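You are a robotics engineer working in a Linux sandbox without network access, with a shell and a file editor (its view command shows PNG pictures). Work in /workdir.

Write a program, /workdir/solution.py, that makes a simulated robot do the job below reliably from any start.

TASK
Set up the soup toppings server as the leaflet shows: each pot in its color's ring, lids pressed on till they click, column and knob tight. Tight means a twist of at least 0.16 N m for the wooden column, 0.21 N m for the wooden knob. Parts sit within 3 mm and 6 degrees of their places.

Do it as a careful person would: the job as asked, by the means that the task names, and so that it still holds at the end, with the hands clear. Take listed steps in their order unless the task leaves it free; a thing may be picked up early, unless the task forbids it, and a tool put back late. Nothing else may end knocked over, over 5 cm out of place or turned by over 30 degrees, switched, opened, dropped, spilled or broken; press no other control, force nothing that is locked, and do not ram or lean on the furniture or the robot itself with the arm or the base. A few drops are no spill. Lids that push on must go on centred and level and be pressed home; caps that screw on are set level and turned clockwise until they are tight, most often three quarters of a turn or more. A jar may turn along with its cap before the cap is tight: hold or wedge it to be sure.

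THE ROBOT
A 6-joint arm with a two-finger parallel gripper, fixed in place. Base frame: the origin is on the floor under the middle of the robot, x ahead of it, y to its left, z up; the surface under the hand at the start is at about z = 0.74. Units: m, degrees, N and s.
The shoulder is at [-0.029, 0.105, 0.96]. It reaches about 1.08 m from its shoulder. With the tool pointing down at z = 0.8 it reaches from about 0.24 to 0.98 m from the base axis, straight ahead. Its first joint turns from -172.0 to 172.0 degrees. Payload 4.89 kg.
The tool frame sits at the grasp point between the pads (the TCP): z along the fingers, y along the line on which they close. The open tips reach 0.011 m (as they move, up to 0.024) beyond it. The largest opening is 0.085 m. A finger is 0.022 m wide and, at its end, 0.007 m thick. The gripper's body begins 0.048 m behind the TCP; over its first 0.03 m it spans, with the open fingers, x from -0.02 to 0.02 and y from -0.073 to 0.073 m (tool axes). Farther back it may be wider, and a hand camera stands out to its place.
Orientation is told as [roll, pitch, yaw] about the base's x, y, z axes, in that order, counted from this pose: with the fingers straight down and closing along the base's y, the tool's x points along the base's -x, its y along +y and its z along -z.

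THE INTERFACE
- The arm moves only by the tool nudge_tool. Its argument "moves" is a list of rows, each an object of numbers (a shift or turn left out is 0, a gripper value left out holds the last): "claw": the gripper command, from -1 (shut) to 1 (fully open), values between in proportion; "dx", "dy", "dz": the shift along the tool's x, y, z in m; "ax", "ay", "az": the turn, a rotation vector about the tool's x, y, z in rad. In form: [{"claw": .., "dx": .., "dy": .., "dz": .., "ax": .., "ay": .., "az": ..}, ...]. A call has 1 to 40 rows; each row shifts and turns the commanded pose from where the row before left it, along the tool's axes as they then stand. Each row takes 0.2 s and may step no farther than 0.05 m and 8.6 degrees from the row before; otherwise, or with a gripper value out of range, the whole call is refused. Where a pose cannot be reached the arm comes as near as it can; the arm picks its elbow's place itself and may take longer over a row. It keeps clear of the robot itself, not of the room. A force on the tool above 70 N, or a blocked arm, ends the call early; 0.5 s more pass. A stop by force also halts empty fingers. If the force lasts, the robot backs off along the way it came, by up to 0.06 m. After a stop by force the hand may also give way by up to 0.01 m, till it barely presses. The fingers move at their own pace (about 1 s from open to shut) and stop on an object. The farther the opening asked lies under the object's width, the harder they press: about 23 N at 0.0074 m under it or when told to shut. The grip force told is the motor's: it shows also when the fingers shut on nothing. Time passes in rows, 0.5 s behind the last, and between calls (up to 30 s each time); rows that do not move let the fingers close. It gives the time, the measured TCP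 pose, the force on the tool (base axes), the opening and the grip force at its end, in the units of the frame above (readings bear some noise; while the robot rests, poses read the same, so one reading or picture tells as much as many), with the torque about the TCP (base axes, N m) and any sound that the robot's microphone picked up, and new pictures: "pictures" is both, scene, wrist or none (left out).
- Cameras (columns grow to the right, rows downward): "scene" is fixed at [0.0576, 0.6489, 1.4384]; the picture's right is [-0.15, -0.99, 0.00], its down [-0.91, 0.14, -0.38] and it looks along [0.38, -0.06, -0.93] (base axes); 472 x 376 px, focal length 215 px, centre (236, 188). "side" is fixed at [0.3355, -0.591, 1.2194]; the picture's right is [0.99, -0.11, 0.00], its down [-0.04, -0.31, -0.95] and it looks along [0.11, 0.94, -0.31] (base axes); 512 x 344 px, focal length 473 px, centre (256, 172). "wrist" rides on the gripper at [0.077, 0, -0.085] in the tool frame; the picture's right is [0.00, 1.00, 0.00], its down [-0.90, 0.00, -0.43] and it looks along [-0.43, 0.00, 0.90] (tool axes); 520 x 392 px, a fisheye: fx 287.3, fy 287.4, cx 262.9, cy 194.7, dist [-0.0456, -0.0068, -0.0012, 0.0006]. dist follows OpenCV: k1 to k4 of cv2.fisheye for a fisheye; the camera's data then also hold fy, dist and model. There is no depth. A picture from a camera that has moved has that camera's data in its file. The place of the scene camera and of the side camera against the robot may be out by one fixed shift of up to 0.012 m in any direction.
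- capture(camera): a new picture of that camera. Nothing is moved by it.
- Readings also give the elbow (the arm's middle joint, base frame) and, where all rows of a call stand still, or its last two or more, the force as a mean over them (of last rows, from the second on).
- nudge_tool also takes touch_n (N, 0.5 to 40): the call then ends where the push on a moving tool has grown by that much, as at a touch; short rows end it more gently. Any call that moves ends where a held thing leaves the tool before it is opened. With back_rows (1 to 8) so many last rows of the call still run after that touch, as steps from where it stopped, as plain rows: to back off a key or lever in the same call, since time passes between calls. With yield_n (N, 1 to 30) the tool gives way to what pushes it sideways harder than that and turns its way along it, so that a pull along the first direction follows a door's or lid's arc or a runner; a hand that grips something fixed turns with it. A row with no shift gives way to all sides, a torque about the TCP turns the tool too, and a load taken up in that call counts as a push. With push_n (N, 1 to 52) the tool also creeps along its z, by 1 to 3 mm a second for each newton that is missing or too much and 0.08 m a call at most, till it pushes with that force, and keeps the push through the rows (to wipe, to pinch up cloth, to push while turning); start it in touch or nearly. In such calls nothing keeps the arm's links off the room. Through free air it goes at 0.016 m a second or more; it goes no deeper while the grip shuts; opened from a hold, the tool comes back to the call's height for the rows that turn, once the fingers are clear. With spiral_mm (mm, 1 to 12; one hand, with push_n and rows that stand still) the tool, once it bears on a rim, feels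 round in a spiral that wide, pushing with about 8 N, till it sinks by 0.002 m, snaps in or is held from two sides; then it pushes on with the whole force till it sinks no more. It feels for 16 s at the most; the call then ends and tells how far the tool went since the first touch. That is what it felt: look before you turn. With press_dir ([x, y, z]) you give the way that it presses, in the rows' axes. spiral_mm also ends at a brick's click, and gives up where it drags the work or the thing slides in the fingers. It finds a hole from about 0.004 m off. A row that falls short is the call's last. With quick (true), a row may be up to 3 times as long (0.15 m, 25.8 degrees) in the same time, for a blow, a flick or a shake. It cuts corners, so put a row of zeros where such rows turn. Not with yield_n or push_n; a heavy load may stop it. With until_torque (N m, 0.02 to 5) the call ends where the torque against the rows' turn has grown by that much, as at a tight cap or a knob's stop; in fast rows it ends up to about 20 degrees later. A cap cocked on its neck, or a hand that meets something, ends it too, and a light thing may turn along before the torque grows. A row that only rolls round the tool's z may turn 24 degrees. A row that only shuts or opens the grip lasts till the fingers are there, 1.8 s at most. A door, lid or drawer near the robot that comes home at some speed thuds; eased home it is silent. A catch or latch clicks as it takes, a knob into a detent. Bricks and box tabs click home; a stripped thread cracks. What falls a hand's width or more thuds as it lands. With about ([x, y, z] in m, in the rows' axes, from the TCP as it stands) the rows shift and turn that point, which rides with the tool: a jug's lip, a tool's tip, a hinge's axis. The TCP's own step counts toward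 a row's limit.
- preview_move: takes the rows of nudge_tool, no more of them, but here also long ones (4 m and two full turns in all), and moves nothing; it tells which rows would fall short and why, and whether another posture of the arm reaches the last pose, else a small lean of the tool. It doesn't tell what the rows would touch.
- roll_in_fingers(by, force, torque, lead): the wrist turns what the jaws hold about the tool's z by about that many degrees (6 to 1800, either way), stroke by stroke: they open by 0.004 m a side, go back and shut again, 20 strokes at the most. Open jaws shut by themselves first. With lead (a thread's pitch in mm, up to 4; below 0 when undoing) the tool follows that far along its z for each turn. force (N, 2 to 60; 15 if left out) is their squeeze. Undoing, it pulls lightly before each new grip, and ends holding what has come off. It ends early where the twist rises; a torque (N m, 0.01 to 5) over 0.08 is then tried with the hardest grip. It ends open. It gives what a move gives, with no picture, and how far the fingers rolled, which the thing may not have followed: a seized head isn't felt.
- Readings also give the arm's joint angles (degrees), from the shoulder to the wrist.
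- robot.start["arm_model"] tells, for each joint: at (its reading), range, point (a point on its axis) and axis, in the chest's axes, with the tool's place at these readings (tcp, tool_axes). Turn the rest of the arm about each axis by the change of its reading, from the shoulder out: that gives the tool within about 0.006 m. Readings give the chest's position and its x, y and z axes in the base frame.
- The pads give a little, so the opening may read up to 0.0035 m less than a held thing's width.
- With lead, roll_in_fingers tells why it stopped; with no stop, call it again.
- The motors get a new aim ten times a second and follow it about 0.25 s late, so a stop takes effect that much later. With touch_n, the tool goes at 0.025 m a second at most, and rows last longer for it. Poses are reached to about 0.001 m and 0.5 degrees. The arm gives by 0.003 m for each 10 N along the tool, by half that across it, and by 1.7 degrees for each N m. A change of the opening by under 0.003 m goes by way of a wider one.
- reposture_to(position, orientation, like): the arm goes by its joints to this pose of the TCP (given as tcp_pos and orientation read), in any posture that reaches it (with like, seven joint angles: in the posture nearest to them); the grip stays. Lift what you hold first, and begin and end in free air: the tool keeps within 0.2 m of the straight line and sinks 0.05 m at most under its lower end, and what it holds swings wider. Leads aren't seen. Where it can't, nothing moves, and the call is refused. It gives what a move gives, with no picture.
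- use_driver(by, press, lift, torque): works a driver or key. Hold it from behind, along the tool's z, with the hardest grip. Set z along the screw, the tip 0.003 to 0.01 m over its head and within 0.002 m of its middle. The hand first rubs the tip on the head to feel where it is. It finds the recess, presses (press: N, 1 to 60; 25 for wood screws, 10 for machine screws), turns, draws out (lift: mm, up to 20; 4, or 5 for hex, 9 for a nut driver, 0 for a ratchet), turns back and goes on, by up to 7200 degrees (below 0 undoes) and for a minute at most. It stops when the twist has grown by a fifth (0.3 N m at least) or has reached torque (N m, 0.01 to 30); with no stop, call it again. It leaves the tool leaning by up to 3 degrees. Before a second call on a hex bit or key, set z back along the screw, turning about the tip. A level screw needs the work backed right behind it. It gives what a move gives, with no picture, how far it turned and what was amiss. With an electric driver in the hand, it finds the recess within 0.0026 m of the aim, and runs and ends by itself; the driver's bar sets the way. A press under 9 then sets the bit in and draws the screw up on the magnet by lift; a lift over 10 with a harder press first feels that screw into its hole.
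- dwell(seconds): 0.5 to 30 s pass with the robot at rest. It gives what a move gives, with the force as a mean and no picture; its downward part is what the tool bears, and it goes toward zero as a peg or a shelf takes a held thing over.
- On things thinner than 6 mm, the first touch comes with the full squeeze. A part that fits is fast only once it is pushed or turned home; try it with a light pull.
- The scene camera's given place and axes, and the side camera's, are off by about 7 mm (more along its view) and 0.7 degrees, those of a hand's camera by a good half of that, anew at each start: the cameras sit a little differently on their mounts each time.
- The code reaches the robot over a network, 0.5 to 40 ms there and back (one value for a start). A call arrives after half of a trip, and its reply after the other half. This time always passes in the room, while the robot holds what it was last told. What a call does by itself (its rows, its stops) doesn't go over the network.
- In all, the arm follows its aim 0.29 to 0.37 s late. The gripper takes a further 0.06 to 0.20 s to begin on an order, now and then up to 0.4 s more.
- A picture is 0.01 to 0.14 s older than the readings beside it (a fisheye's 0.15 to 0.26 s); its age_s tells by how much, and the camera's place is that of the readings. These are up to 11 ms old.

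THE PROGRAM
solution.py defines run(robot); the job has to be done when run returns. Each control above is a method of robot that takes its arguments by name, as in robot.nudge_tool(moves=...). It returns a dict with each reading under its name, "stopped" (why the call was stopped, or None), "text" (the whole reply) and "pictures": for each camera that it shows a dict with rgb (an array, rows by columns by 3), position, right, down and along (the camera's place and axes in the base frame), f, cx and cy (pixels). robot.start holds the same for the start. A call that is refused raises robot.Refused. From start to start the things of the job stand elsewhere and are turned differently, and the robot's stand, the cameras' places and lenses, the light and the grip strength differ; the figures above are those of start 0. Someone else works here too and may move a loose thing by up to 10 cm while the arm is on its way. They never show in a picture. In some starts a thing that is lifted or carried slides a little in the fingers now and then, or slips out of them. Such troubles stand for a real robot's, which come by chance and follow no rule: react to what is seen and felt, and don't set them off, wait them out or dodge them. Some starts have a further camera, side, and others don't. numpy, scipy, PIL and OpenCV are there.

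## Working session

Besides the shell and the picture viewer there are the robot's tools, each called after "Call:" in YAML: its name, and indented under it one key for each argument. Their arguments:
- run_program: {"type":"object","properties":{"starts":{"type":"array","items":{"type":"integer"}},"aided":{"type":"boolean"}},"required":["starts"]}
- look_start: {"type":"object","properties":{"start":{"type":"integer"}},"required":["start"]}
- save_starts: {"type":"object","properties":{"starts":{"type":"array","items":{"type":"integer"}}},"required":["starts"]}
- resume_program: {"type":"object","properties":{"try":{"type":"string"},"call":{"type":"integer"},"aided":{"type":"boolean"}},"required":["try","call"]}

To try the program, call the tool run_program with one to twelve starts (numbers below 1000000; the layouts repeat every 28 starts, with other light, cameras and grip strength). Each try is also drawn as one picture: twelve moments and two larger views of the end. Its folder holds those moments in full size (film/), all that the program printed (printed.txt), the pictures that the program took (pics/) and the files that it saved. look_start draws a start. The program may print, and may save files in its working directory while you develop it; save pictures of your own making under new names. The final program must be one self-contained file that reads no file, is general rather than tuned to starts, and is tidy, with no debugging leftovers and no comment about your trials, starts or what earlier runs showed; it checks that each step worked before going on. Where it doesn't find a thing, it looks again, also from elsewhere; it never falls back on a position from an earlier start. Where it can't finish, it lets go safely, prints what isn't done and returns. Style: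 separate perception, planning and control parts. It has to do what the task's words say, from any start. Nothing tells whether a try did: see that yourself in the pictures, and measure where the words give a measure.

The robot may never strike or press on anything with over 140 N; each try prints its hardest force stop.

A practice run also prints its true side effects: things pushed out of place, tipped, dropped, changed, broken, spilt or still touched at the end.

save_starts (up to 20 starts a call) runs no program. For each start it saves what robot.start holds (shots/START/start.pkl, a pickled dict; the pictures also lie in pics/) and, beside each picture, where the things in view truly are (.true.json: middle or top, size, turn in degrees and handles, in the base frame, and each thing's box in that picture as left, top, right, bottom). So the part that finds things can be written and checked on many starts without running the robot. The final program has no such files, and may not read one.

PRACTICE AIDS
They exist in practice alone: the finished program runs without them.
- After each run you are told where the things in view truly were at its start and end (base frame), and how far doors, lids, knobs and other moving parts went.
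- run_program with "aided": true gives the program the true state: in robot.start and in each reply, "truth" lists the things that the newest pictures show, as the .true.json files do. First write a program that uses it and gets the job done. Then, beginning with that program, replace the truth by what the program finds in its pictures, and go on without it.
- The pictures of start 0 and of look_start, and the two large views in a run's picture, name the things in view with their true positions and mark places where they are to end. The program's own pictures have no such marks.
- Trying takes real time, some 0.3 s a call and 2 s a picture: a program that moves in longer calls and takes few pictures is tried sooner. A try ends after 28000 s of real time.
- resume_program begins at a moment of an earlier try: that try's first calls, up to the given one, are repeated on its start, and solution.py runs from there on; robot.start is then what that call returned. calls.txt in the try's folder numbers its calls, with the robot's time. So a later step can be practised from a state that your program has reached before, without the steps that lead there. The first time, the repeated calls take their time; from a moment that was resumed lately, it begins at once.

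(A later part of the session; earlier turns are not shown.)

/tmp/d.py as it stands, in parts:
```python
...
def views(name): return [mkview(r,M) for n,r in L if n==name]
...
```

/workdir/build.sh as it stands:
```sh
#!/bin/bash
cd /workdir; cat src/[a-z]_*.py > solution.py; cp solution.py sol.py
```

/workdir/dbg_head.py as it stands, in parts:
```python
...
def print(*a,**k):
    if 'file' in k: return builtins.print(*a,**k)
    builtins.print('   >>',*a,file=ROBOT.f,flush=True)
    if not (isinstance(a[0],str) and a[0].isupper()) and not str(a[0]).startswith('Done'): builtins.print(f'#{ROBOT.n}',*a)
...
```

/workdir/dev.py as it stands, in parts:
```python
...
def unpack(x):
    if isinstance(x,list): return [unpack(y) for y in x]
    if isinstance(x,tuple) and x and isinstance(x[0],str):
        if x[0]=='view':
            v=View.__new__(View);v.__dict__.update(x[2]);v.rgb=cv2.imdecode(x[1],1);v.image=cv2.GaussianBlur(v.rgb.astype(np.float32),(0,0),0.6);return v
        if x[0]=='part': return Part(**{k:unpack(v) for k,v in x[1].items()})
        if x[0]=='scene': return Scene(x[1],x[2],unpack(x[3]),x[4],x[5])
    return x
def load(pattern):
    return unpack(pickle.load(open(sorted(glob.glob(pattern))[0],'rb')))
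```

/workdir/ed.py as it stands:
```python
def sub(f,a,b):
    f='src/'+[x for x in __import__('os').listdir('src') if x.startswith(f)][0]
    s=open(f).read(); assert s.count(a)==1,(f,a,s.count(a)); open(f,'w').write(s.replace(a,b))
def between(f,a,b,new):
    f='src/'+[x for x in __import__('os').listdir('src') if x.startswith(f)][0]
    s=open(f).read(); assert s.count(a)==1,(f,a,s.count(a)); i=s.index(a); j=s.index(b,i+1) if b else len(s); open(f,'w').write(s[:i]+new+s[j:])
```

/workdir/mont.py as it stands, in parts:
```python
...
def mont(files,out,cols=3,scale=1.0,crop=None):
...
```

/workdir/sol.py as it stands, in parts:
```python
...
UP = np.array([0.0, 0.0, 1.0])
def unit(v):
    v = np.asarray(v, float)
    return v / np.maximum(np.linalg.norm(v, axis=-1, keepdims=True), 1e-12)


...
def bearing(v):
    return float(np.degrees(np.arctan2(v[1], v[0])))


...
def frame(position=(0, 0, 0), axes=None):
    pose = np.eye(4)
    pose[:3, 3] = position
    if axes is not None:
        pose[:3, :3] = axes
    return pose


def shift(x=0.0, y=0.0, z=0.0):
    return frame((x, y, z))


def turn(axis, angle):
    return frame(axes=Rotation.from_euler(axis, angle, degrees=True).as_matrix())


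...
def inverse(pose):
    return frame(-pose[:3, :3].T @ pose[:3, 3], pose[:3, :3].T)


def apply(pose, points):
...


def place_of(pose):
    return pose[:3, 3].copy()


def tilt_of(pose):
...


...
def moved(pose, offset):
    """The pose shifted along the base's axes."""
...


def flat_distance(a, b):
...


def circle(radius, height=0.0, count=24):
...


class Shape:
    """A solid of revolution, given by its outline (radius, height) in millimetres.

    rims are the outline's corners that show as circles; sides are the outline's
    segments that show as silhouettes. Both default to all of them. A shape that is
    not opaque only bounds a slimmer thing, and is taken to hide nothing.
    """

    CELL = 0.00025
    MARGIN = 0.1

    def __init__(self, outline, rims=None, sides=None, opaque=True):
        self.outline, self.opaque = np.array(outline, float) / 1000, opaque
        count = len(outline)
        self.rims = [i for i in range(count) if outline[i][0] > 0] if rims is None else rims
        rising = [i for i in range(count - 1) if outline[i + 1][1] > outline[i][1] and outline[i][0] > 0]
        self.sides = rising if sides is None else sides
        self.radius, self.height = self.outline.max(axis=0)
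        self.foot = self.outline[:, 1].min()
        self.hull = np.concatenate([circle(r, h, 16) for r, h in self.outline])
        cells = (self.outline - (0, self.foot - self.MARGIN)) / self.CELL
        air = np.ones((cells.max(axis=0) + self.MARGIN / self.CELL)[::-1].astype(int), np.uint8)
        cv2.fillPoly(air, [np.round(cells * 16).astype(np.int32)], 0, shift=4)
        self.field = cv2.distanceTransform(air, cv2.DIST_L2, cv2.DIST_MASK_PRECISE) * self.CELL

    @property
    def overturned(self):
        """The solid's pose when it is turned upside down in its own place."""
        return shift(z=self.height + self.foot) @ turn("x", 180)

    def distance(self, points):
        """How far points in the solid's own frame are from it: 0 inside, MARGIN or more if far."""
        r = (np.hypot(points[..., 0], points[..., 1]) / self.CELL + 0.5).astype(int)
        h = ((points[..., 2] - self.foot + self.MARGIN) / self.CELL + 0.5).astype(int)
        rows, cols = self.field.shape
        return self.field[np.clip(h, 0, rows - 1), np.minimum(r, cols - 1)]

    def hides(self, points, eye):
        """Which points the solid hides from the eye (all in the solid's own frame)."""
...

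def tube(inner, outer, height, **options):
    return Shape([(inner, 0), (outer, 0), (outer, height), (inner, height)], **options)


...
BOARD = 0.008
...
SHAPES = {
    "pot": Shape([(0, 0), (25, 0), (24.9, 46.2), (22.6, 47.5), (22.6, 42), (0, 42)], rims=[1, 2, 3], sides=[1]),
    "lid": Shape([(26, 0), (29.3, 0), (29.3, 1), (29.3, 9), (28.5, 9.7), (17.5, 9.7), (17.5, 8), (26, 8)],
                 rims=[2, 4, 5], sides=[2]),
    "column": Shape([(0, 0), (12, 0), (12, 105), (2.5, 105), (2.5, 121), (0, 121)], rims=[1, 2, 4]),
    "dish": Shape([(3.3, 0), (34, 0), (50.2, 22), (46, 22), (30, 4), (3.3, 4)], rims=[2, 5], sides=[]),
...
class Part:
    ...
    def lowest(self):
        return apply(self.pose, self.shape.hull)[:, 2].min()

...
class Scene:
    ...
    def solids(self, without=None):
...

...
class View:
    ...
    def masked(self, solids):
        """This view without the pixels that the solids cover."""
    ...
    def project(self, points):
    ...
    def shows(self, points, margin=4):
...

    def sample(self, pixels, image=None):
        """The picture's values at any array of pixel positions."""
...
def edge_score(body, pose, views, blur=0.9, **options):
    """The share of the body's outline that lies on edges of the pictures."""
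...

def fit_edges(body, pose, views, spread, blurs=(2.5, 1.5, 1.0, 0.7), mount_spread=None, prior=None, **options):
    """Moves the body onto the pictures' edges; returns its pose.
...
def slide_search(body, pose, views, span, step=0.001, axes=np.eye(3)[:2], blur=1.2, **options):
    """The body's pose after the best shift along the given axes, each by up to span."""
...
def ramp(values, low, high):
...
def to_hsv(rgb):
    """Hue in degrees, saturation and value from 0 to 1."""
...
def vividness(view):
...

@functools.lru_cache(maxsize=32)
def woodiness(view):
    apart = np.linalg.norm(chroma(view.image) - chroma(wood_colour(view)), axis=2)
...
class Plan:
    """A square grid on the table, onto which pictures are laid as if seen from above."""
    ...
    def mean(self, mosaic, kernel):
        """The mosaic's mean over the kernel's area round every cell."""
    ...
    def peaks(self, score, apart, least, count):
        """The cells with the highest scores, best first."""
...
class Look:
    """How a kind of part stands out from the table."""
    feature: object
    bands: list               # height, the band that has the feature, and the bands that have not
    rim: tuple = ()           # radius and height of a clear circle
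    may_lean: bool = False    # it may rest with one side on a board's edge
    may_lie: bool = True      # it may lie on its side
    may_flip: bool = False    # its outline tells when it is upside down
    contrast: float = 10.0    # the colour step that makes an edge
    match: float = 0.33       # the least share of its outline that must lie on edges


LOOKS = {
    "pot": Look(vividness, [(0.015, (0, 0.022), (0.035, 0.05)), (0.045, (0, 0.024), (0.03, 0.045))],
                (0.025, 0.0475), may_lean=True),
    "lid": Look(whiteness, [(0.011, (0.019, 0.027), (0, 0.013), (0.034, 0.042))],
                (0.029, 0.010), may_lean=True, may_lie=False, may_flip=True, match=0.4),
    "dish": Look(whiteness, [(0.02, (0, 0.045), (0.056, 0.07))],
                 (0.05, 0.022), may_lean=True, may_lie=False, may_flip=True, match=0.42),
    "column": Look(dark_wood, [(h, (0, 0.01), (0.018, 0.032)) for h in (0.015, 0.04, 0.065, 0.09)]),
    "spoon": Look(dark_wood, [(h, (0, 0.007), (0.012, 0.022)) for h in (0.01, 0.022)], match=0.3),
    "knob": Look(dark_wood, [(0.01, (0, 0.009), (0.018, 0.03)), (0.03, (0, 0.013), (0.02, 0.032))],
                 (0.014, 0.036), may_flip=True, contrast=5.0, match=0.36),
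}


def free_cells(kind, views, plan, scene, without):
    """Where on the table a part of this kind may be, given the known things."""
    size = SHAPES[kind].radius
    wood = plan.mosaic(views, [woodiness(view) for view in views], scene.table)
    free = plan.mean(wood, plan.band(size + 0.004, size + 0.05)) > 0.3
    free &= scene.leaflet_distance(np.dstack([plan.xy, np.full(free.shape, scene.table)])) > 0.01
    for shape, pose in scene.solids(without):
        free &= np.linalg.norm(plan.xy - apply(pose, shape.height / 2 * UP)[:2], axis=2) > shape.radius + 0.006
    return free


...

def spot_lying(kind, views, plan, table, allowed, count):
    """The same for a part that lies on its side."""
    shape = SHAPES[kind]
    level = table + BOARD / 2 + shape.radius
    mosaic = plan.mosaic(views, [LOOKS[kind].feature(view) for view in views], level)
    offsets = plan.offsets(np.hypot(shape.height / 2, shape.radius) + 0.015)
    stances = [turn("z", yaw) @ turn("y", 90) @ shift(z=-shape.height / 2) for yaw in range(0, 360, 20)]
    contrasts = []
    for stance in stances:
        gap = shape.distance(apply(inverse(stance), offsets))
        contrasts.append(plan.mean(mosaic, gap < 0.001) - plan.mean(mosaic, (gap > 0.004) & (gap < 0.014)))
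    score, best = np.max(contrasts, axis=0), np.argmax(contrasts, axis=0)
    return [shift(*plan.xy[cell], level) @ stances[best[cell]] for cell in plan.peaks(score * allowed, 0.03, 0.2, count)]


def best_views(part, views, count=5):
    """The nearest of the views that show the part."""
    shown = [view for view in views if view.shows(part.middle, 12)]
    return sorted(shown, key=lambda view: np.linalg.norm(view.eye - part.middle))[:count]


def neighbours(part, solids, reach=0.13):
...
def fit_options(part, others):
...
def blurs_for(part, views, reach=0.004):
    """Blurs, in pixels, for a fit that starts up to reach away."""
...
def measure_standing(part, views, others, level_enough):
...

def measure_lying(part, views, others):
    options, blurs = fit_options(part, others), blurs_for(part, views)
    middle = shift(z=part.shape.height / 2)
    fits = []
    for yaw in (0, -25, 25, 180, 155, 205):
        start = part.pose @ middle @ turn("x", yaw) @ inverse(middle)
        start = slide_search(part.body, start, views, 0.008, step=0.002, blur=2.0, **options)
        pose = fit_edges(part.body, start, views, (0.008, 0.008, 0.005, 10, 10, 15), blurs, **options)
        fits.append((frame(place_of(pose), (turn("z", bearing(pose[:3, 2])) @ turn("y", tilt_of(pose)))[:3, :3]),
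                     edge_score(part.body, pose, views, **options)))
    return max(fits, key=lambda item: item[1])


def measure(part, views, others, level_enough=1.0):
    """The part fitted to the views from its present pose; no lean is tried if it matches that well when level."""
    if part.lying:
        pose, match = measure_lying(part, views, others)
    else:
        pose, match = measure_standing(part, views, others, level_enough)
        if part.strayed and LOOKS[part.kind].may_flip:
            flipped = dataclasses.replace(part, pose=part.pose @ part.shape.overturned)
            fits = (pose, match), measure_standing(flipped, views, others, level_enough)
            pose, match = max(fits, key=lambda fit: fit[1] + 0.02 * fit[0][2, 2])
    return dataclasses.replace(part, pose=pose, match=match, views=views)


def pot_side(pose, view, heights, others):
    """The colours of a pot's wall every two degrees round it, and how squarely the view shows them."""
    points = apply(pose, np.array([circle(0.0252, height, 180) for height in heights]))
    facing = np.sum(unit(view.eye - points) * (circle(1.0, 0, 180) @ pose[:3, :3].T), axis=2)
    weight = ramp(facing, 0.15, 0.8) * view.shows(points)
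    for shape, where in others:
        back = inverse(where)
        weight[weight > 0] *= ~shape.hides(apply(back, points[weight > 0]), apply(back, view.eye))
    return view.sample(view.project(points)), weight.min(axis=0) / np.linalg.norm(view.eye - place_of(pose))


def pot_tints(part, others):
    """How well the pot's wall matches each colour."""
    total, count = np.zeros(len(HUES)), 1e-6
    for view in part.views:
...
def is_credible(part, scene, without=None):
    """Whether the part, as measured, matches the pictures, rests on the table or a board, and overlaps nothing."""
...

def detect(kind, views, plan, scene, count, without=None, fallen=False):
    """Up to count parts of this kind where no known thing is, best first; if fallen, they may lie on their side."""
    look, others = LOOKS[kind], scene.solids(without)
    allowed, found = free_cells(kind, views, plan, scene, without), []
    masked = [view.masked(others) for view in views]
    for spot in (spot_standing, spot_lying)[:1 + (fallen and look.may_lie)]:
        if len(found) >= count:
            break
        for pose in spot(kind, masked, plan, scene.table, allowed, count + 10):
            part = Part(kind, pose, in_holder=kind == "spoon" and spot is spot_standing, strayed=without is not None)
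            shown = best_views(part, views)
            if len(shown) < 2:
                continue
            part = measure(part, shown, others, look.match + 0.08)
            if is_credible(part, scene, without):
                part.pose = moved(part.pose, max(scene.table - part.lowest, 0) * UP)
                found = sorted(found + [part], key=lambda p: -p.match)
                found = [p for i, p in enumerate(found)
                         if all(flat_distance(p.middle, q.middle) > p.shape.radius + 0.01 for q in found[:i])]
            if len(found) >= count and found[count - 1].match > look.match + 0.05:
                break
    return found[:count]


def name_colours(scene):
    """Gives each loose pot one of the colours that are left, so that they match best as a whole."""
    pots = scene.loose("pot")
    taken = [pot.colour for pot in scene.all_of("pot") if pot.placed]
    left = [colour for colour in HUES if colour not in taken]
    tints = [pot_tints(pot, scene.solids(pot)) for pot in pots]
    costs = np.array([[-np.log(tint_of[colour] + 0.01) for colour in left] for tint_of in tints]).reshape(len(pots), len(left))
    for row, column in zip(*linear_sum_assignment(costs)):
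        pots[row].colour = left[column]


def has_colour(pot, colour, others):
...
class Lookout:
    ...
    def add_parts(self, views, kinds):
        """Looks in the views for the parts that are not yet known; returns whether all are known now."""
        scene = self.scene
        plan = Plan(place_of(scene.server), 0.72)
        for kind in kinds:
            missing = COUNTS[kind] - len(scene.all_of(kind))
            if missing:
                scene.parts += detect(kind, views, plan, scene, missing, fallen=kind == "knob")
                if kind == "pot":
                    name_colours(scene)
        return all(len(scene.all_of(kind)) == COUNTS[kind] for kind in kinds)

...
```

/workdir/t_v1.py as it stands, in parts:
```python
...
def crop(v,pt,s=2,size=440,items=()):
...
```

View /workdir/v/v1.png

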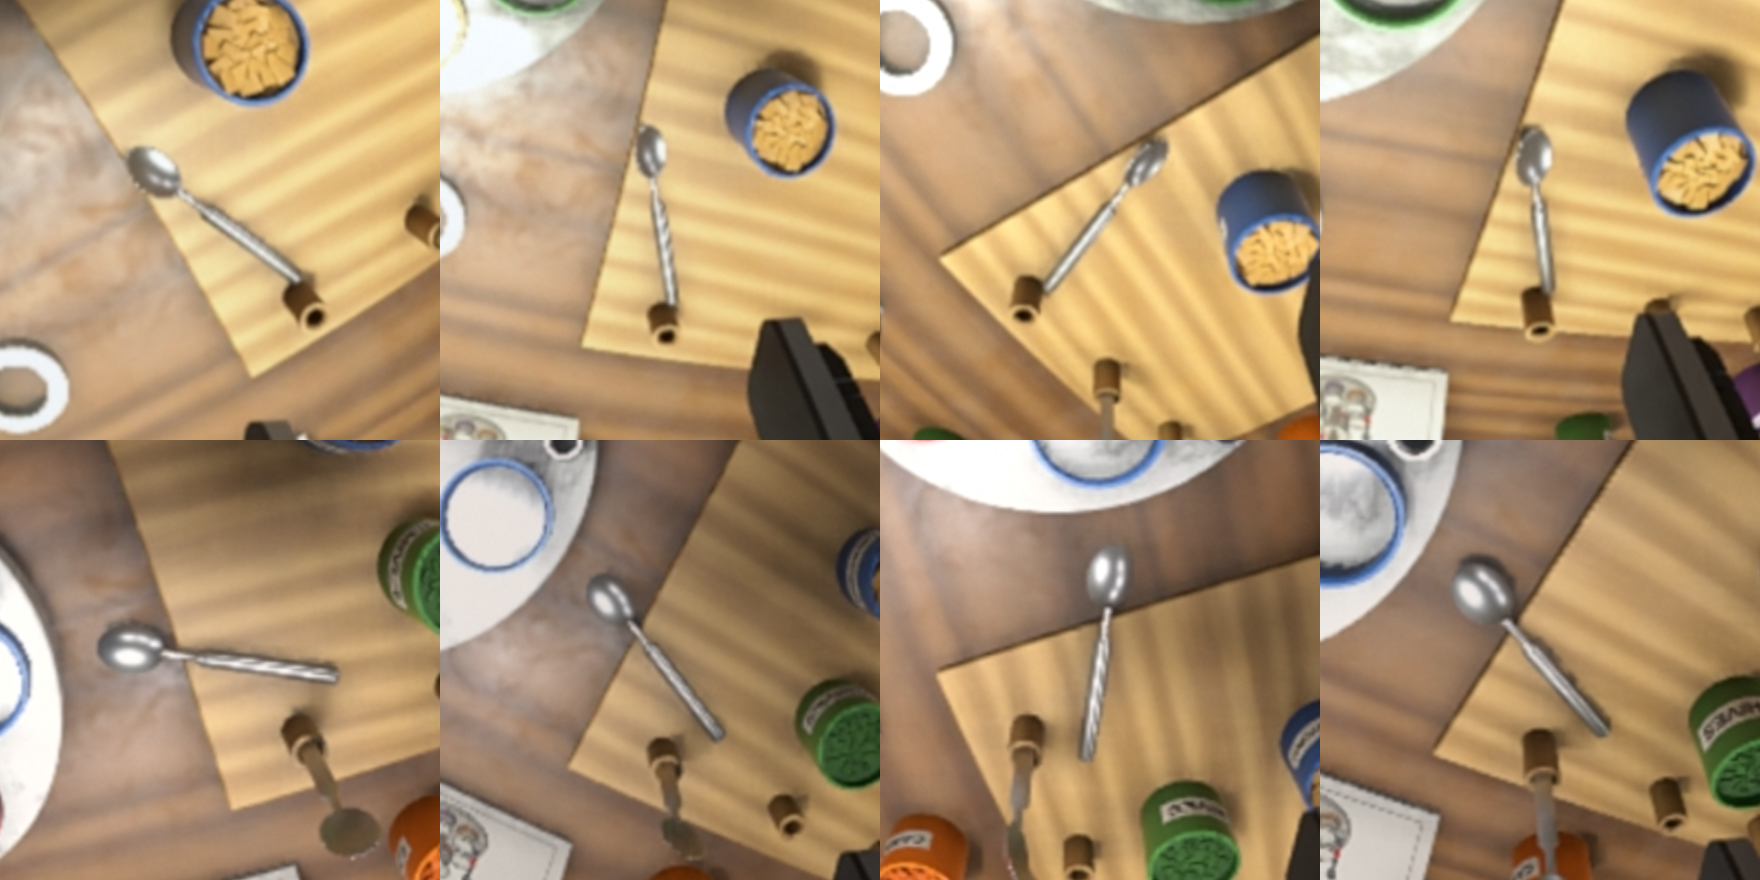

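```bash
cd /workdir; for d in runs/01[4567]_start*; do echo "== $d: $(grep -v '^Done' $d/printed.txt | cut -c1-110 | head -8 | tr '\n' '|' | cut -c1-420)"; done | grep -v "^== [a-z/0-9_]*: calls"; grep -h "left the tool" runs/01[4-8]_start*/trace.txt | cut -c1-200
```

```text
== runs/014_start0: #168 The green pot is not where it was; looking for it.|#307 The lid slipped out of the fingers; looking for it.|#375 Stopped: the lid is not to be seen. Not done: the lids on the pots, the column, the dish, the knob, the s|calls 376 pics 114 cpu 142 wall 1908|
== runs/014_start3: #138 The red pot does not sit right; taking it again.|#162 The red pot does not sit right; taking it again.|#185 The red pot does not sit right; taking it again.|#218 The red pot does not sit right; taking it again.|#270 Stopped: the red pot has left its ring. Not done: the pots in their rings, the lids on the pots, the colu|calls 271 pics 73 cpu 99 wall 1348|
== runs/015_start1: cwd /workdir/runs/015_start1|calls 142 pics 37 cpu 90 wall 845|
== runs/015_start10: cwd /workdir/runs/015_start10|#145 Stopped: the spoon does not go into its place. Not done: the spoons in their sockets.|calls 149 pics 23 cpu 48 wall 714|
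== runs/015_start11: cwd /workdir/runs/015_start11|#194 Stopped: the spoon does not go into its place. Not done: the spoons in their sockets.|calls 199 pics 31 cpu 57 wall 816|
== runs/015_start12: cwd /workdir/runs/015_start12|calls 117 pics 30 cpu 56 wall 715|
== runs/015_start2: cwd /workdir/runs/015_start2|#241 The dish does not sit right; taking it again.|#245 The dish is not where it was; looking for it.|#253 Stopped: the dish cannot be gripped where it is. Not done: the dish, the knob.|calls 254 pics 34 cpu 85 wall 986|
== runs/015_start21: cwd /workdir/runs/015_start21|#196 The dish does not sit right; taking it again.|#263 The dish does not sit right; taking it again.|#403 The dish does not sit right; taking it again.|#437 The dish does not sit right; taking it again.|#467 The dish does not sit right; taking it again.|#476 The dish slipped out of the fingers; looking for it.|#544 Stopped: the dish is not to be seen. Not done: the dish, the knob.|
== runs/015_start4: cwd /workdir/runs/015_start4|calls 132 pics 37 cpu 86 wall 800|
== runs/015_start5: cwd /workdir/runs/015_start5|#39 The yellow pot is not where it was; looking for it.|calls 169 pics 46 cpu 92 wall 842|
== runs/015_start6: cwd /workdir/runs/015_start6|calls 138 pics 37 cpu 85 wall 790|
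== runs/015_start7: cwd /workdir/runs/015_start7|#133 The dish does not sit right; taking it again.|#137 The dish is not where it was; looking for it.|#205 Stopped: the dish is not to be seen. Not done: the dish, the knob.|calls 206 pics 63 cpu 104 wall 975|
== runs/015_start8: cwd /workdir/runs/015_start8|#163 The dish does not sit right; taking it again.|#167 The dish is not where it was; looking for it.|#175 Stopped: the dish cannot be gripped where it is. Not done: the dish, the knob.|calls 176 pics 35 cpu 76 wall 768|
== runs/015_start9: cwd /workdir/runs/015_start9|#167 The dish does not sit right; taking it again.|#171 The dish is not where it was; looking for it.|#239 Stopped: the dish is not to be seen. Not done: the dish, the knob.|calls 240 pics 64 cpu 106 wall 957|
== runs/016_start10: cwd /workdir/runs/016_start10|calls 104 pics 29 cpu 50 wall 339|
== runs/016_start13: cwd /workdir/runs/016_start13|calls 284 pics 29 cpu 56 wall 599|
== runs/016_start14: cwd /workdir/runs/016_start14|calls 288 pics 29 cpu 57 wall 617|
== runs/016_start17: cwd /workdir/runs/016_start17|#85 The spoon is not where it was; looking for it.|calls 119 pics 35 cpu 58 wall 383|
== runs/016_start2: cwd /workdir/runs/016_start2|#124 Stopped: the knob cannot be gripped where it is. Not done: the knob.|calls 125 pics 25 cpu 57 wall 391|
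== runs/016_start21: cwd /workdir/runs/016_start21|#133 Stopped: the knob cannot be gripped where it is. Not done: the knob.|calls 134 pics 25 cpu 47 wall 362|
== runs/017_start14: #450 Stopped: the server is not to be seen. Not done: the column, the dish, the knob, the spoons in their sock|calls 461 pics 98 cpu 185 wall 1609|
== runs/017_start17: #257 The lid slipped out of the fingers; looking for it.|#385 A lid was pressed hard but no click was heard.|#390 The lid does not sit right; taking it again.|#419 A lid was pressed hard but no click was heard.|#424 The lid does not sit right; taking it again.|#463 A lid was pressed hard but no click was heard.|#468 The lid does not sit right; taking it again.|#497 A lid was pressed hard but no click was heard.|
== runs/017_start18: #477 Stopped: the column does not go into its place. Not done: the column, the dish, the knob, the spoons in t|calls 491 pics 103 cpu 185 wall 1511|
== runs/017_start2: #280 The lid slipped out of the fingers; looking for it.|#561 Stopped: the column does not go into its place. Not done: the column, the dish, the knob, the spoons in t|#562 The hand could not be taken clear: the part slipped out of the fingers.|calls 562 pics 101 cpu 183 wall 2740|
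== runs/017_start21: #184 The yellow pot is not where it was; looking for it.|#1198 Stopped: the spoon does not go into its place. Not done: the spoons in their sockets.|calls 1213 pics 142 cpu 216 wall 2931|
== runs/017_start22: #151 The blue pot is not where it was; looking for it.|#450 Stopped: the server is not to be seen. Not done: the column, the dish, the knob, the spoons in their sock|calls 458 pics 105 cpu 174 wall 1773|
== runs/017_start23: #481 The column slipped out of the fingers; looking for it.|#549 Stopped: the column cannot be gripped where it is. Not done: the column, the dish, the knob, the spoons i|calls 550 pics 119 cpu 200 wall 1748|
== runs/017_start24: 
== runs/017_start25: #256 The lid is not where it was; looking for it.|calls 755 pics 125 cpu 216 wall 2131|
#307 t612.5 set_in>press_lid>withdraw>move r5  [0.475, 0.6047, 0.8496] [0.4, -0.1, 40.5] F[-0.2, -0.7, 1.1] T[-0.01, -0.01, -0.02] w0.0394  stopped in row 4: the held thing left the tool 
#476 t731.0 W1267 pick_up>take>lift>move r4  [0.557, 0.5643, 0.9326] [-37.7, 0.2, 26.7] F[0.1, 0.8, -0.3] T[-0.02, 0.03, 0.03] w0.0  stopped in row 4: the held thing left the tool 
#257 t555.3 W977 hover>look_from>travel>move r16  [0.4948, 0.355, 0.8562] [3.2, 6.2, -18.4] F[0.4, 0.6, 0.0] T[-0.01, -0.03, -0.02] w0.0001  stopped in row 9: the held thing left the tool 
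#384 t737.7 W1233 set_in>press_home>withdraw>move r5  [0.3245, 0.5956, 0.8539] [-0.2, -0.1, -54.6] F[-0.5, -0.8, -0.4] T[0.03, -0.01, 0.02] w0.043  stopped in row 4: the held thing left the tool 
#462 t893.1 W1425 set_in>press_home>withdraw>move r5  [0.3253, 0.5931, 0.8496] [0.1, 0.2, -84.5] F[0.3, 0.7, -0.1] T[-0.06, 0.02, 0.02] w0.0516  stopped in row 4: the held thing left the tool 
#280 t592.5 W1044 hover>look_from>travel>move r11  [0.7288, 0.1538, 0.8573] [0.7, -0.4, -45.4] F[-0.8, 0.1, 1.4] T[-0.05, -0.04, -0.01] w0.0  stopped in row 8: the held thing left the tool 
#562 t1533.5 W2740 hover>look_from>travel>move r12  [0.6426, 0.0017, 0.9193] [0.0, 2.2, 34.0] F[0.0, 0.4, 0.4] T[0.0, 0.0, 0.0] w0.0  stopped in row 12: the held thing left the tool thud
#93 t226.4 W444 hover>look_from>travel>move r31  [0.2528, 0.4372, 0.8612] [43.3, 16.5, 48.0] F[1.3, -1.2, 0.1] T[0.06, 0.06, 0.0] w0.0  stopped in row 21: the held thing left the tool 
```

```bash
cd /workdir; grep ">>" runs/018_start4/trace.txt | cut -c1-200 | sed -n 7,70p; cat > t_v6.py <<'E'
from t_v1 import *
ims=[]
vs,sc,wo=load('runs/018_start4/d0232_detect_pot.pkl')
t=np.array([-0.014,0.576,0.765])
vs=sorted([v for v in vs if v.shows(t)],key=lambda v:np.linalg.norm(v.eye-t)); print(len(vs))
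import copy
for v in vs[:4]: ims.append(crop(v,t,2.2))
for v in vs[:4]:
    w=copy.copy(v); w.rgb=(np.dstack([vividness(v)]*3)*255).astype(np.uint8); ims.append(crop(w,t,2.2))
mont(ims,'v/v1.png',4)
E
python3 - < t_v6.py
```

```text
   >> Done: finding the parts.
   >> EXAMINE red pot [-0.0394  0.5461  0.7399] [0.4 0.1 0. ] t0 m0.66
   >> FLIP red pot 15.273659438342667
   >> HOLDS 0.55 0.61 [-0.1  0.   0.3] [-0.3  0.   0.7] 0.5
   >> HOLD red pot [-0.1  0.   0. ] 0.0
   >> DETECT pot 1 []
   >> DETECT pot 1 ['[-0.104  0.564  0.775] t103 m0.33']
   >> Flipped red pot [-0.082  0.559  0.769] 103
   >> GRIP red pot cost 14.0 pitch 56 open 0.064 turn -0
   >> EXAMINE red pot [-0.1043  0.5645  0.7746] [ 2.  -2.3 -8.3] t92 m0.58
   >> GRIP red pot cost 11.1 pitch 48 open 0.064 turn -0
   >> The red pot slipped out of the fingers; looking for it.
   >> DETECT pot 1 ['[0.105 0.432 0.765] t88 m0.56']
   >> GRIP red pot cost 10.2 pitch 48 open 0.064 turn 0
   >> EXAMINE red pot [0.1054 0.4325 0.7649] [ 0.3 -1.   0. ] t90 m0.55
   >> GRIP red pot cost 10.6 pitch 48 open 0.064 turn 0
   >> HOLDS 0.54 0.56 [-0.  -0.3  0.2] [-0.2 -0.3  0.3] 0.3
   >> HOLD red pot [-0.  0.  0.] 0.0
   >> SERVER [ 0.8 -0.5  0. ] -0.03 0.49
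   >> SEATED red pot [-0.4 -0.6 -0.3] 0.52
   >> LABEL red pot -173.5 53.3 3 [-0.1 -0.6 -0. ]
   >> SEATED red pot [-0.8  0.2  1.1] 0.48
   >> LABEL red pot 2.6 22.8 3 [-0.1  0.2 -0. ]
   >> GRIP lid cost 2.6 pitch 0 open 0.073 turn -130
   >> EXAMINE lid [0.3965 0.2213 0.7402] [-0.3  0.2 -0.3] t0 m0.74
   >> GRIP lid cost 2.6 pitch 0 open 0.073 turn -130
   >> HOLDS 0.52 0.54 [-0.2  0.3  0.1] [-0.7  0.2  1. ] 0.1
   >> HOLD lid [-0.1  0.   0. ] 0.0
   >> SERVER [-0.1  0.1 -0. ] 0.04 0.66
   >> A lid was pressed hard but no click was heard.
   >> SEATED lid [ 2.   0.1 -0.1] 0.72
   >> EXAMINE yellow pot [0.1451 0.369  0.7399] [ 0.1 -0.   0. ] t0 m0.73
   >> FLIP yellow pot 15.447549206690557
   >> HOLDS 0.47 0.67 [-0.2 -0.   0.4] [-0.3  0.1  1.6] 0.4
   >> HOLD yellow pot [-0.3  0.1  1.6] 0.4
   >> DETECT pot 1 []
   >> DETECT pot 1 ['[0.574 0.872 0.784] t103 m0.35']
   >> Flipped yellow pot [0.594 0.86  0.779] 103
   >> GRIP yellow pot None
   >> GRIP yellow pot None
   >> GRIP yellow pot None
   >> GRIP yellow pot None
   >> Stopped: the yellow pot cannot be gripped where it is. Not done: few.
4
```

View /workdir/v/v1.png

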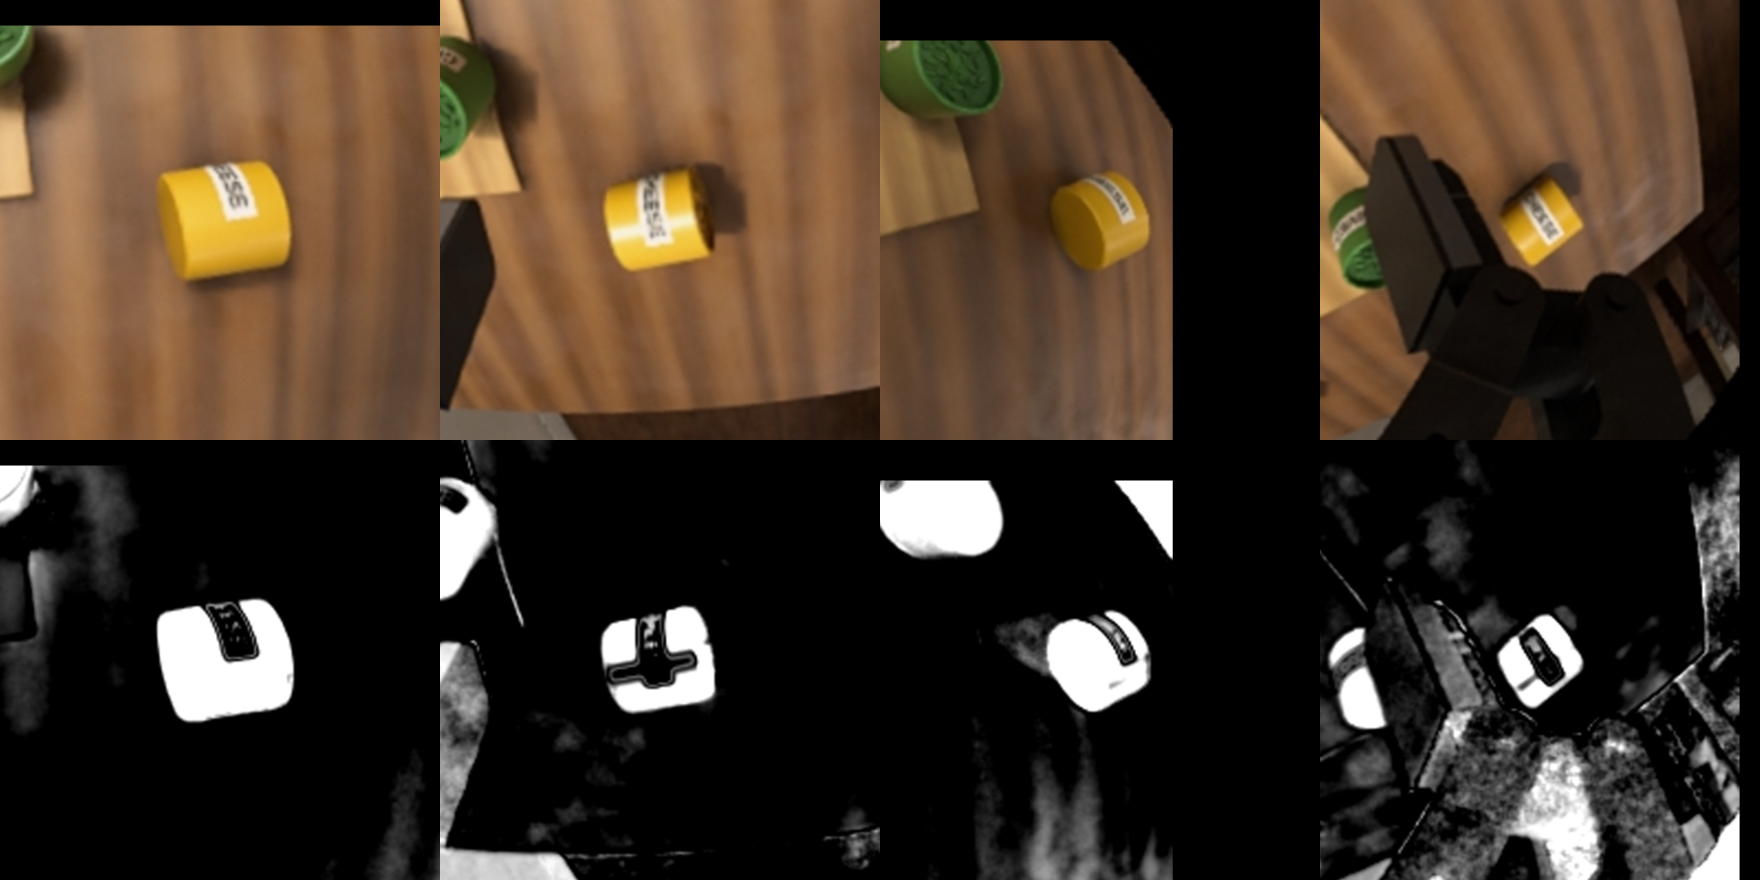

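```bash
cd /workdir; cp -r src src_bak18; python3 - <<'E'
from ed import *
sub('b_','''        self.hull = np.concatenate([circle(r, h, 16) for r, h in self.outline])
''','''        self.hull = np.concatenate([circle(r, h, 16) for r, h in self.outline])
        self.core = self.hull if opaque else self.hull[:16 * (max(self.sides) + 2)]
''')
sub('b_','''    not opaque only bounds a slimmer thing, and is taken to hide nothing.''','''    not opaque only bounds a slimmer thing beyond its last side, and is taken to hide nothing.''')
sub('c_','apply(self.pose, self.shape.hull)[:, 2].min()','apply(self.pose, self.shape.core)[:, 2].min()')
sub('e_','''@functools.lru_cache(maxsize=32)
def woodiness''','''def greyness(view):
    """How much less coloured each pixel is than the wood round it."""
    saturation = to_hsv(view.image)[1]
    return ramp(cv2.medianBlur((255 * saturation).astype(np.uint8), 51) / 255 - saturation, 0.05, 0.3)


@functools.lru_cache(maxsize=32)
def woodiness''')
sub('e_','''    may_lie: bool = True      # it may lie on its side
''','''    lying: object = None      # its feature when it lies on its side, if it can
''')
between('e_','LOOKS = {','def free_cells','''LOOKS = {
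    "pot": Look(vividness, [(0.015, (0, 0.022), (0.035, 0.05)), (0.045, (0, 0.024), (0.03, 0.045))],
                (0.025, 0.0475), may_lean=True, lying=vividness),
    "lid": Look(whiteness, [(0.011, (0.019, 0.027), (0, 0.013), (0.034, 0.042))],
                (0.029, 0.010), may_lean=True, may_flip=True, match=0.4),
    "dish": Look(whiteness, [(0.02, (0, 0.045), (0.056, 0.07))],
                 (0.05, 0.022), may_lean=True, may_flip=True, match=0.42),
    "column": Look(dark_wood, [(h, (0, 0.01), (0.018, 0.032)) for h in (0.015, 0.04, 0.065, 0.09)], lying=dark_wood),
    "spoon": Look(dark_wood, [(h, (0, 0.007), (0.012, 0.022)) for h in (0.01, 0.022)], lying=greyness, match=0.3),
    "knob": Look(dark_wood, [(0.01, (0, 0.009), (0.018, 0.03)), (0.03, (0, 0.013), (0.02, 0.032))],
                 (0.014, 0.036), lying=dark_wood, may_flip=True, contrast=5.0, match=0.36),
}


''')
between('e_','def spot_lying(','def best_views','''def spot_lying(kind, views, plan, table, allowed, count):
    """The same for a part that lies on its side."""
    shape = SHAPES[kind]
    level = table + BOARD / 2 + shape.core[:, 0].max()
    mosaic = plan.mosaic(views, [LOOKS[kind].lying(view) for view in views], level)
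    offsets = plan.offsets(np.hypot(shape.height / 2, shape.radius) + 0.015)
    stances = [lying_stance(shape, yaw) for yaw in range(0, 360, 30 if shape.stubby else 6)]
    score, best = np.zeros(allowed.shape), np.zeros(allowed.shape, int)
    for i, stance in enumerate(stances):
        gap = shape.distance(apply(inverse(stance), offsets))
        contrast = plan.mean(mosaic, gap < 0.0005) - plan.mean(mosaic, (gap > 0.004) & (gap < 0.014))
        score, best = np.maximum(score, contrast), np.where(contrast > score, i, best)
    cells = plan.peaks(score * allowed, 0.04, max(0.15, 0.5 * (score * allowed).max()), count)
    print("LYING", [(np.round(plan.xy[c], 3), round(score[c], 2)) for c in cells])
    return [shift(*plan.xy[cell], level) @ stances[best[cell]] for cell in cells]


''')
sub('b_','''    def distance(self, points):
        """How far points in the solid's own''','''    @property
    def stubby(self):
        return self.height < 4 * self.radius

    def distance(self, points):
        """How far points in the solid's own''')
sub('b_','''def tube(inner''','''def lying_stance(shape, yaw):
    """The pose of a solid that lies with its middle at the origin and its top toward the yaw."""
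    return turn("z", yaw) @ turn("y", 90) @ shift(z=-shape.height / 2)


def tube(inner''')
between('e_','def measure_lying(','def pot_side(','''def measure_lying(part, views, others):
    options, blurs = fit_options(part, others), blurs_for(part, views)
    yaws = range(0, 360, 20) if part.shape.stubby else (0, -5, 5, 180)
    starts = [frame(part.middle) @ turn("z", yaw) @ frame(-part.middle) @ part.pose for yaw in yaws]
    starts = [slide_search(part.body, pose, views, 0.008, step=0.002, blur=2.0, **options) for pose in starts]
    starts.sort(key=lambda pose: -edge_score(part.body, pose, views, blur=2.0, **options))
    poses = [fit_edges(part.body, pose, views, (0.008, 0.008, 0.006, 10, 10, 15), blurs, **options)
             for pose in starts[:4]]
    poses = [frame(place_of(pose)) @ turn("z", bearing(pose[:3, 2])) @ turn("y", tilt_of(pose)) for pose in poses]
    return max(((pose, edge_score(part.body, pose, views, **options)) for pose in poses), key=lambda fit: fit[1])


def roughness(pose, views, others):
    """How uneven the pot's top looks; ROUGH where the views do not show it."""
    ticks = np.arange(-0.012, 0.0121, 0.003)
    points = apply(pose, [(x, y, SHAPES["pot"].height - 0.002) for x in ticks for y in ticks])
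    found = []
    for view in views:
        hidden = any(shape.hides(apply(inverse(where), points), apply(inverse(where), view.eye)).any()
                     for shape, where in others)
        if unit(view.eye - points[0]) @ pose[:3, 2] > 0.35 and view.shows(points).all() and not hidden:
            levels = np.log(view.sample(view.project(points)).mean(axis=1) + 20).reshape(len(ticks), -1)
            found.append(np.mean([np.abs(np.diff(levels, 2, axis=axis)).mean() for axis in (0, 1)]))
    return np.mean(found) if found else ROUGH


def measure(part, views, others, level_enough=1.0):
    """The part fitted to the views from its present pose; no lean is tried if it matches that well when level."""
    if part.lying:
        pose, match = measure_lying(part, views, others)
    else:
        pose, match = measure_standing(part, views, others, level_enough)
        if part.strayed and LOOKS[part.kind].may_flip:
            flipped = dataclasses.replace(part, pose=part.pose @ part.shape.overturned)
            fits = (pose, match), measure_standing(flipped, views, others, level_enough)
            pose, match = max(fits, key=lambda fit: fit[1] + 0.02 * fit[0][2, 2])
    if part.strayed and part.kind == "pot":
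        # Toppings show at a pot's open end, while its bottom is plain.
        pose = max((pose, pose @ part.shape.overturned), key=lambda p: roughness(p, views, neighbours(part, others)))
    return dataclasses.replace(part, pose=pose, match=match, views=views)


''')
sub('e_','def roughness(pose','ROUGH = 0.04    # toppings look rougher than this, plain plastic does not\n\n\ndef roughness(pose')
between('e_','def detect(','def name_colours','''def candidates(kind, views, plan, scene, count, lying, without=None):
    """One after the other, credible parts of this kind, standing or lying, where no known thing is."""
    others, spot = scene.solids(without), spot_lying if lying else spot_standing
    allowed = free_cells(kind, views, plan, scene, without)
    for pose in spot(kind, [view.masked(others) for view in views], plan, scene.table, allowed, count):
        part = Part(kind, pose, in_holder=kind == "spoon" and not lying, strayed=without is not None)
        shown = best_views(part, views)
        if len(shown) > 1:
            part = measure(part, shown, others, LOOKS[kind].match + 0.08)
            if is_credible(part, scene, without):
                part.pose = moved(part.pose, max(scene.table - part.lowest, 0) * UP)
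                yield part


def distinct(parts):
    """The parts, best match first, without those that lie where a better one does."""
    parts = sorted(parts, key=lambda part: -part.match)
    return [part for i, part in enumerate(parts)
            if all(flat_distance(part.middle, other.middle) > part.shape.radius + 0.01 for other in parts[:i])]


def detect(kind, views, plan, scene, count):
    """Up to count more parts of this kind, best first; those that stand are sought first."""
    found = []
    for lying in (False, True)[:1 + bool(LOOKS[kind].lying)]:
        for part in candidates(kind, views, plan, scene, count + (3 if lying else 10), lying):
            found = distinct(found + [part])
            if len(found) >= count and found[count - 1].match > LOOKS[kind].match + 0.05:
                return found[:count]
    return found[:count]


def whereabouts(part, views, plan, scene):
    """The part as it may now stand or lie, the likeliest guess first."""
    found = [guess for lying in (False, True)[:1 + bool(LOOKS[part.kind].lying)]
             for guess in candidates(part.kind, views, plan, scene, 4 if lying else 6, lying, part)]
    return [guess for guess in distinct(found)
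            if part.kind != "pot" or has_colour(guess, part.colour, scene.solids(part))]


''')
sub('k_','detect(kind, views, plan, scene, missing, fallen=kind == "knob")','detect(kind, views, plan, scene, missing)')
E
./build.sh; cat > t_v7.py <<'E'
from t_v1 import *
import time,sys
ims=[]
for f in sorted(glob.glob('runs/01[78]_start*/d*_detect_*.pkl')):
    raw=pickle.load(open(f,'rb'))
    if raw[2] is None: continue
    vs,sc,wo=unpack(raw)
    part=min([p for p in sc.parts if p.kind==wo.kind and p.colour==wo.colour],key=lambda p:np.abs(p.pose-wo.pose).sum())
    plan=Plan(part.middle,0.2) if len(vs)<=4 else Plan(place_of(sc.server),0.72)
    t0=time.time(); g=whereabouts(part,vs,plan,sc)
    print(f[5:],len(vs),f'{time.time()-t0:.0f}s',[f'{np.round(p.middle,3)} t{tilt_of(p.pose):.0f} m{p.match:.2f}' for p in g],flush=True)
    if g and g[0].lying: ims.append(crop(g[0].views[0],g[0].middle,3,350,items=[(g[0].body,g[0].pose)]))
mont(ims,'v/v1.png',5)
E
python3 - < t_v7.py 2>&1 | sed 's/np.float[0-9]*//g; s/array//g; s/, dtype=float32//g' | cut -c1-260
```

```text
017_start17/d0265_detect_lid.pkl 4 3s ['[0.597 0.346 0.754] t180 m0.77']
017_start2/d0288_detect_lid.pkl 4 2s ['[0.842 0.109 0.746] t0 m0.79']
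LYING [(([0.64 , 0.855]), (0.65)), (([0.667, 0.885]), (0.4)), (([0.642, 1.013]), (0.39))]
017_start21/d0192_detect_pot.pkl 4 7s ['[0.652 0.865 0.764] t0 m0.62']
LYING [(([0.104, 0.561]), (0.47)), (([0.092, 0.294]), (0.42)), (([0.057, 0.316]), (0.37))]
017_start22/d0159_detect_pot.pkl 4 7s ['[0.104 0.572 0.764] t0 m0.56']
LYING [(([0.232, 0.551]), (0.23)), (([0.26 , 0.581]), (0.19)), (([0.51 , 0.591]), (0.18)), (([0.29 , 0.608]), (0.18))]
017_start23/d0489_detect_column.pkl 4 7s []
LYING [(([0.52 , 1.038]), (0.28)), (([-0.379,  0.653]), (0.27)), (([0.592, 1.153]), (0.27)), (([0.557, 0.366]), (0.24))]
017_start23/d0509_detect_column.pkl 10 13s []
LYING [(([0.312, 0.863]), (0.32)), (([ 0.572, -0.202]), (0.29)), (([-0.005,  0.308]), (0.29)), (([0.212, 0.053]), (0.26))]
017_start23/d0529_detect_column.pkl 10 10s []
LYING [(([0.605, 0.356]), (0.34)), (([-0.33 ,  0.878]), (0.31)), (([0.535, 0.411]), (0.28)), (([ 0.575, -0.227]), (0.27))]
017_start23/d0549_detect_column.pkl 10 9s []
017_start25/d0264_detect_lid.pkl 4 4s ['[0.6   0.162 0.753] t0 m0.74']
018_start1/d0095_detect_lid.pkl 4 2s ['[0.097 0.502 0.747] t180 m0.87']
018_start1/d0125_detect_lid.pkl 4 2s ['[0.092 0.498 0.745] t0 m0.81']
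018_start1/d0203_detect_lid.pkl 4 2s ['[0.097 0.504 0.747] t180 m0.87']
018_start1/d0229_detect_lid.pkl 4 2s ['[0.096 0.503 0.745] t0 m0.81']
LYING [(([0.415, 0.655]), (0.54)), (([0.433, 0.695]), (0.47)), (([0.305, 0.377]), (0.44)), (([0.515, 0.748]), (0.33))]
018_start10/d0056_detect_spoon.pkl 4 4s ['[0.417 0.658 0.751] t84 m0.56', '[0.428 0.689 0.746] t93 m0.48']
LYING [(([0.425, 0.54 ]), (0.36)), (([0.465, 0.527]), (0.19))]
018_start10/d0068_detect_spoon.pkl 4 3s []
LYING [(([0.255, 0.689]), (0.62)), (([0.273, 0.647]), (0.41)), (([0.24 , 0.732]), (0.41)), (([0.313, 0.642]), (0.34))]
018_start12/d0058_detect_spoon.pkl 4 6s ['[0.253 0.691 0.749] t87 m0.54', '[0.244 0.717 0.751] t83 m0.47']
LYING [(([0.761, 0.35 ]), (0.53)), (([0.721, 0.34 ]), (0.39))]
018_start14/d0109_detect_column.pkl 4 4s ['[0.762 0.353 0.76 ] t90 m0.71', '[0.74  0.347 0.759] t92 m0.45']
LYING [(([-0.08 ,  0.555]), (0.8)), (([-0.055,  0.356]), (0.43))]
018_start4/d0063_detect_pot.pkl 4 6s ['[-0.081  0.558  0.767] t86 m0.54']
LYING [(([-0.074,  0.562]), (0.67)), (([0.019, 0.277]), (0.54)), (([-0.031,  0.939]), (0.52)), (([-0.006,  0.907]), (0.44))]
018_start4/d0083_detect_pot.pkl 10 8s ['[-0.079  0.557  0.766] t93 m0.55']
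LYING [(([0.108, 0.454]), (0.7))]
018_start4/d0103_detect_pot.pkl 4 5s ['[0.11  0.456 0.766] t92 m0.56']
LYING [(([-0.015,  0.572]), (0.52)), (([-0.053,  0.356]), (0.43))]
018_start4/d0212_detect_pot.pkl 4 6s ['[-0.013  0.576  0.766] t93 m0.67']
LYING [(([0.019, 0.277]), (0.55)), (([-0.014,  0.574]), (0.55)), (([-0.034,  0.947]), (0.49)), (([0.604, 0.859]), (0.46))]
018_start4/d0232_detect_pot.pkl 10 11s ['[-0.014  0.575  0.765] t89 m0.60', '[0.594 0.859 0.779] t103 m0.35']
018_start7/d0114_detect_lid.pkl 4 5s ['[0.603 0.373 0.753] t0 m0.74']
LYING [(([0.744, 0.343]), (0.64)), (([0.704, 0.346]), (0.41))]
018_start7/d0159_detect_column.pkl 4 4s ['[0.701 0.346 0.807] t0 m0.70']
018_start7/d0254_detect_dish.pkl 4 6s []
018_start7/d0274_detect_dish.pkl 10 4s ['[0.648 0.499 0.757] t11 m0.89']
018_start7/d0329_detect_dish.pkl 4 6s []
018_start7/d0349_detect_dish.pkl 10 2s []
018_start7/d0369_detect_dish.pkl 10 4s []
018_start7/d0389_detect_dish.pkl 10 2s []
```

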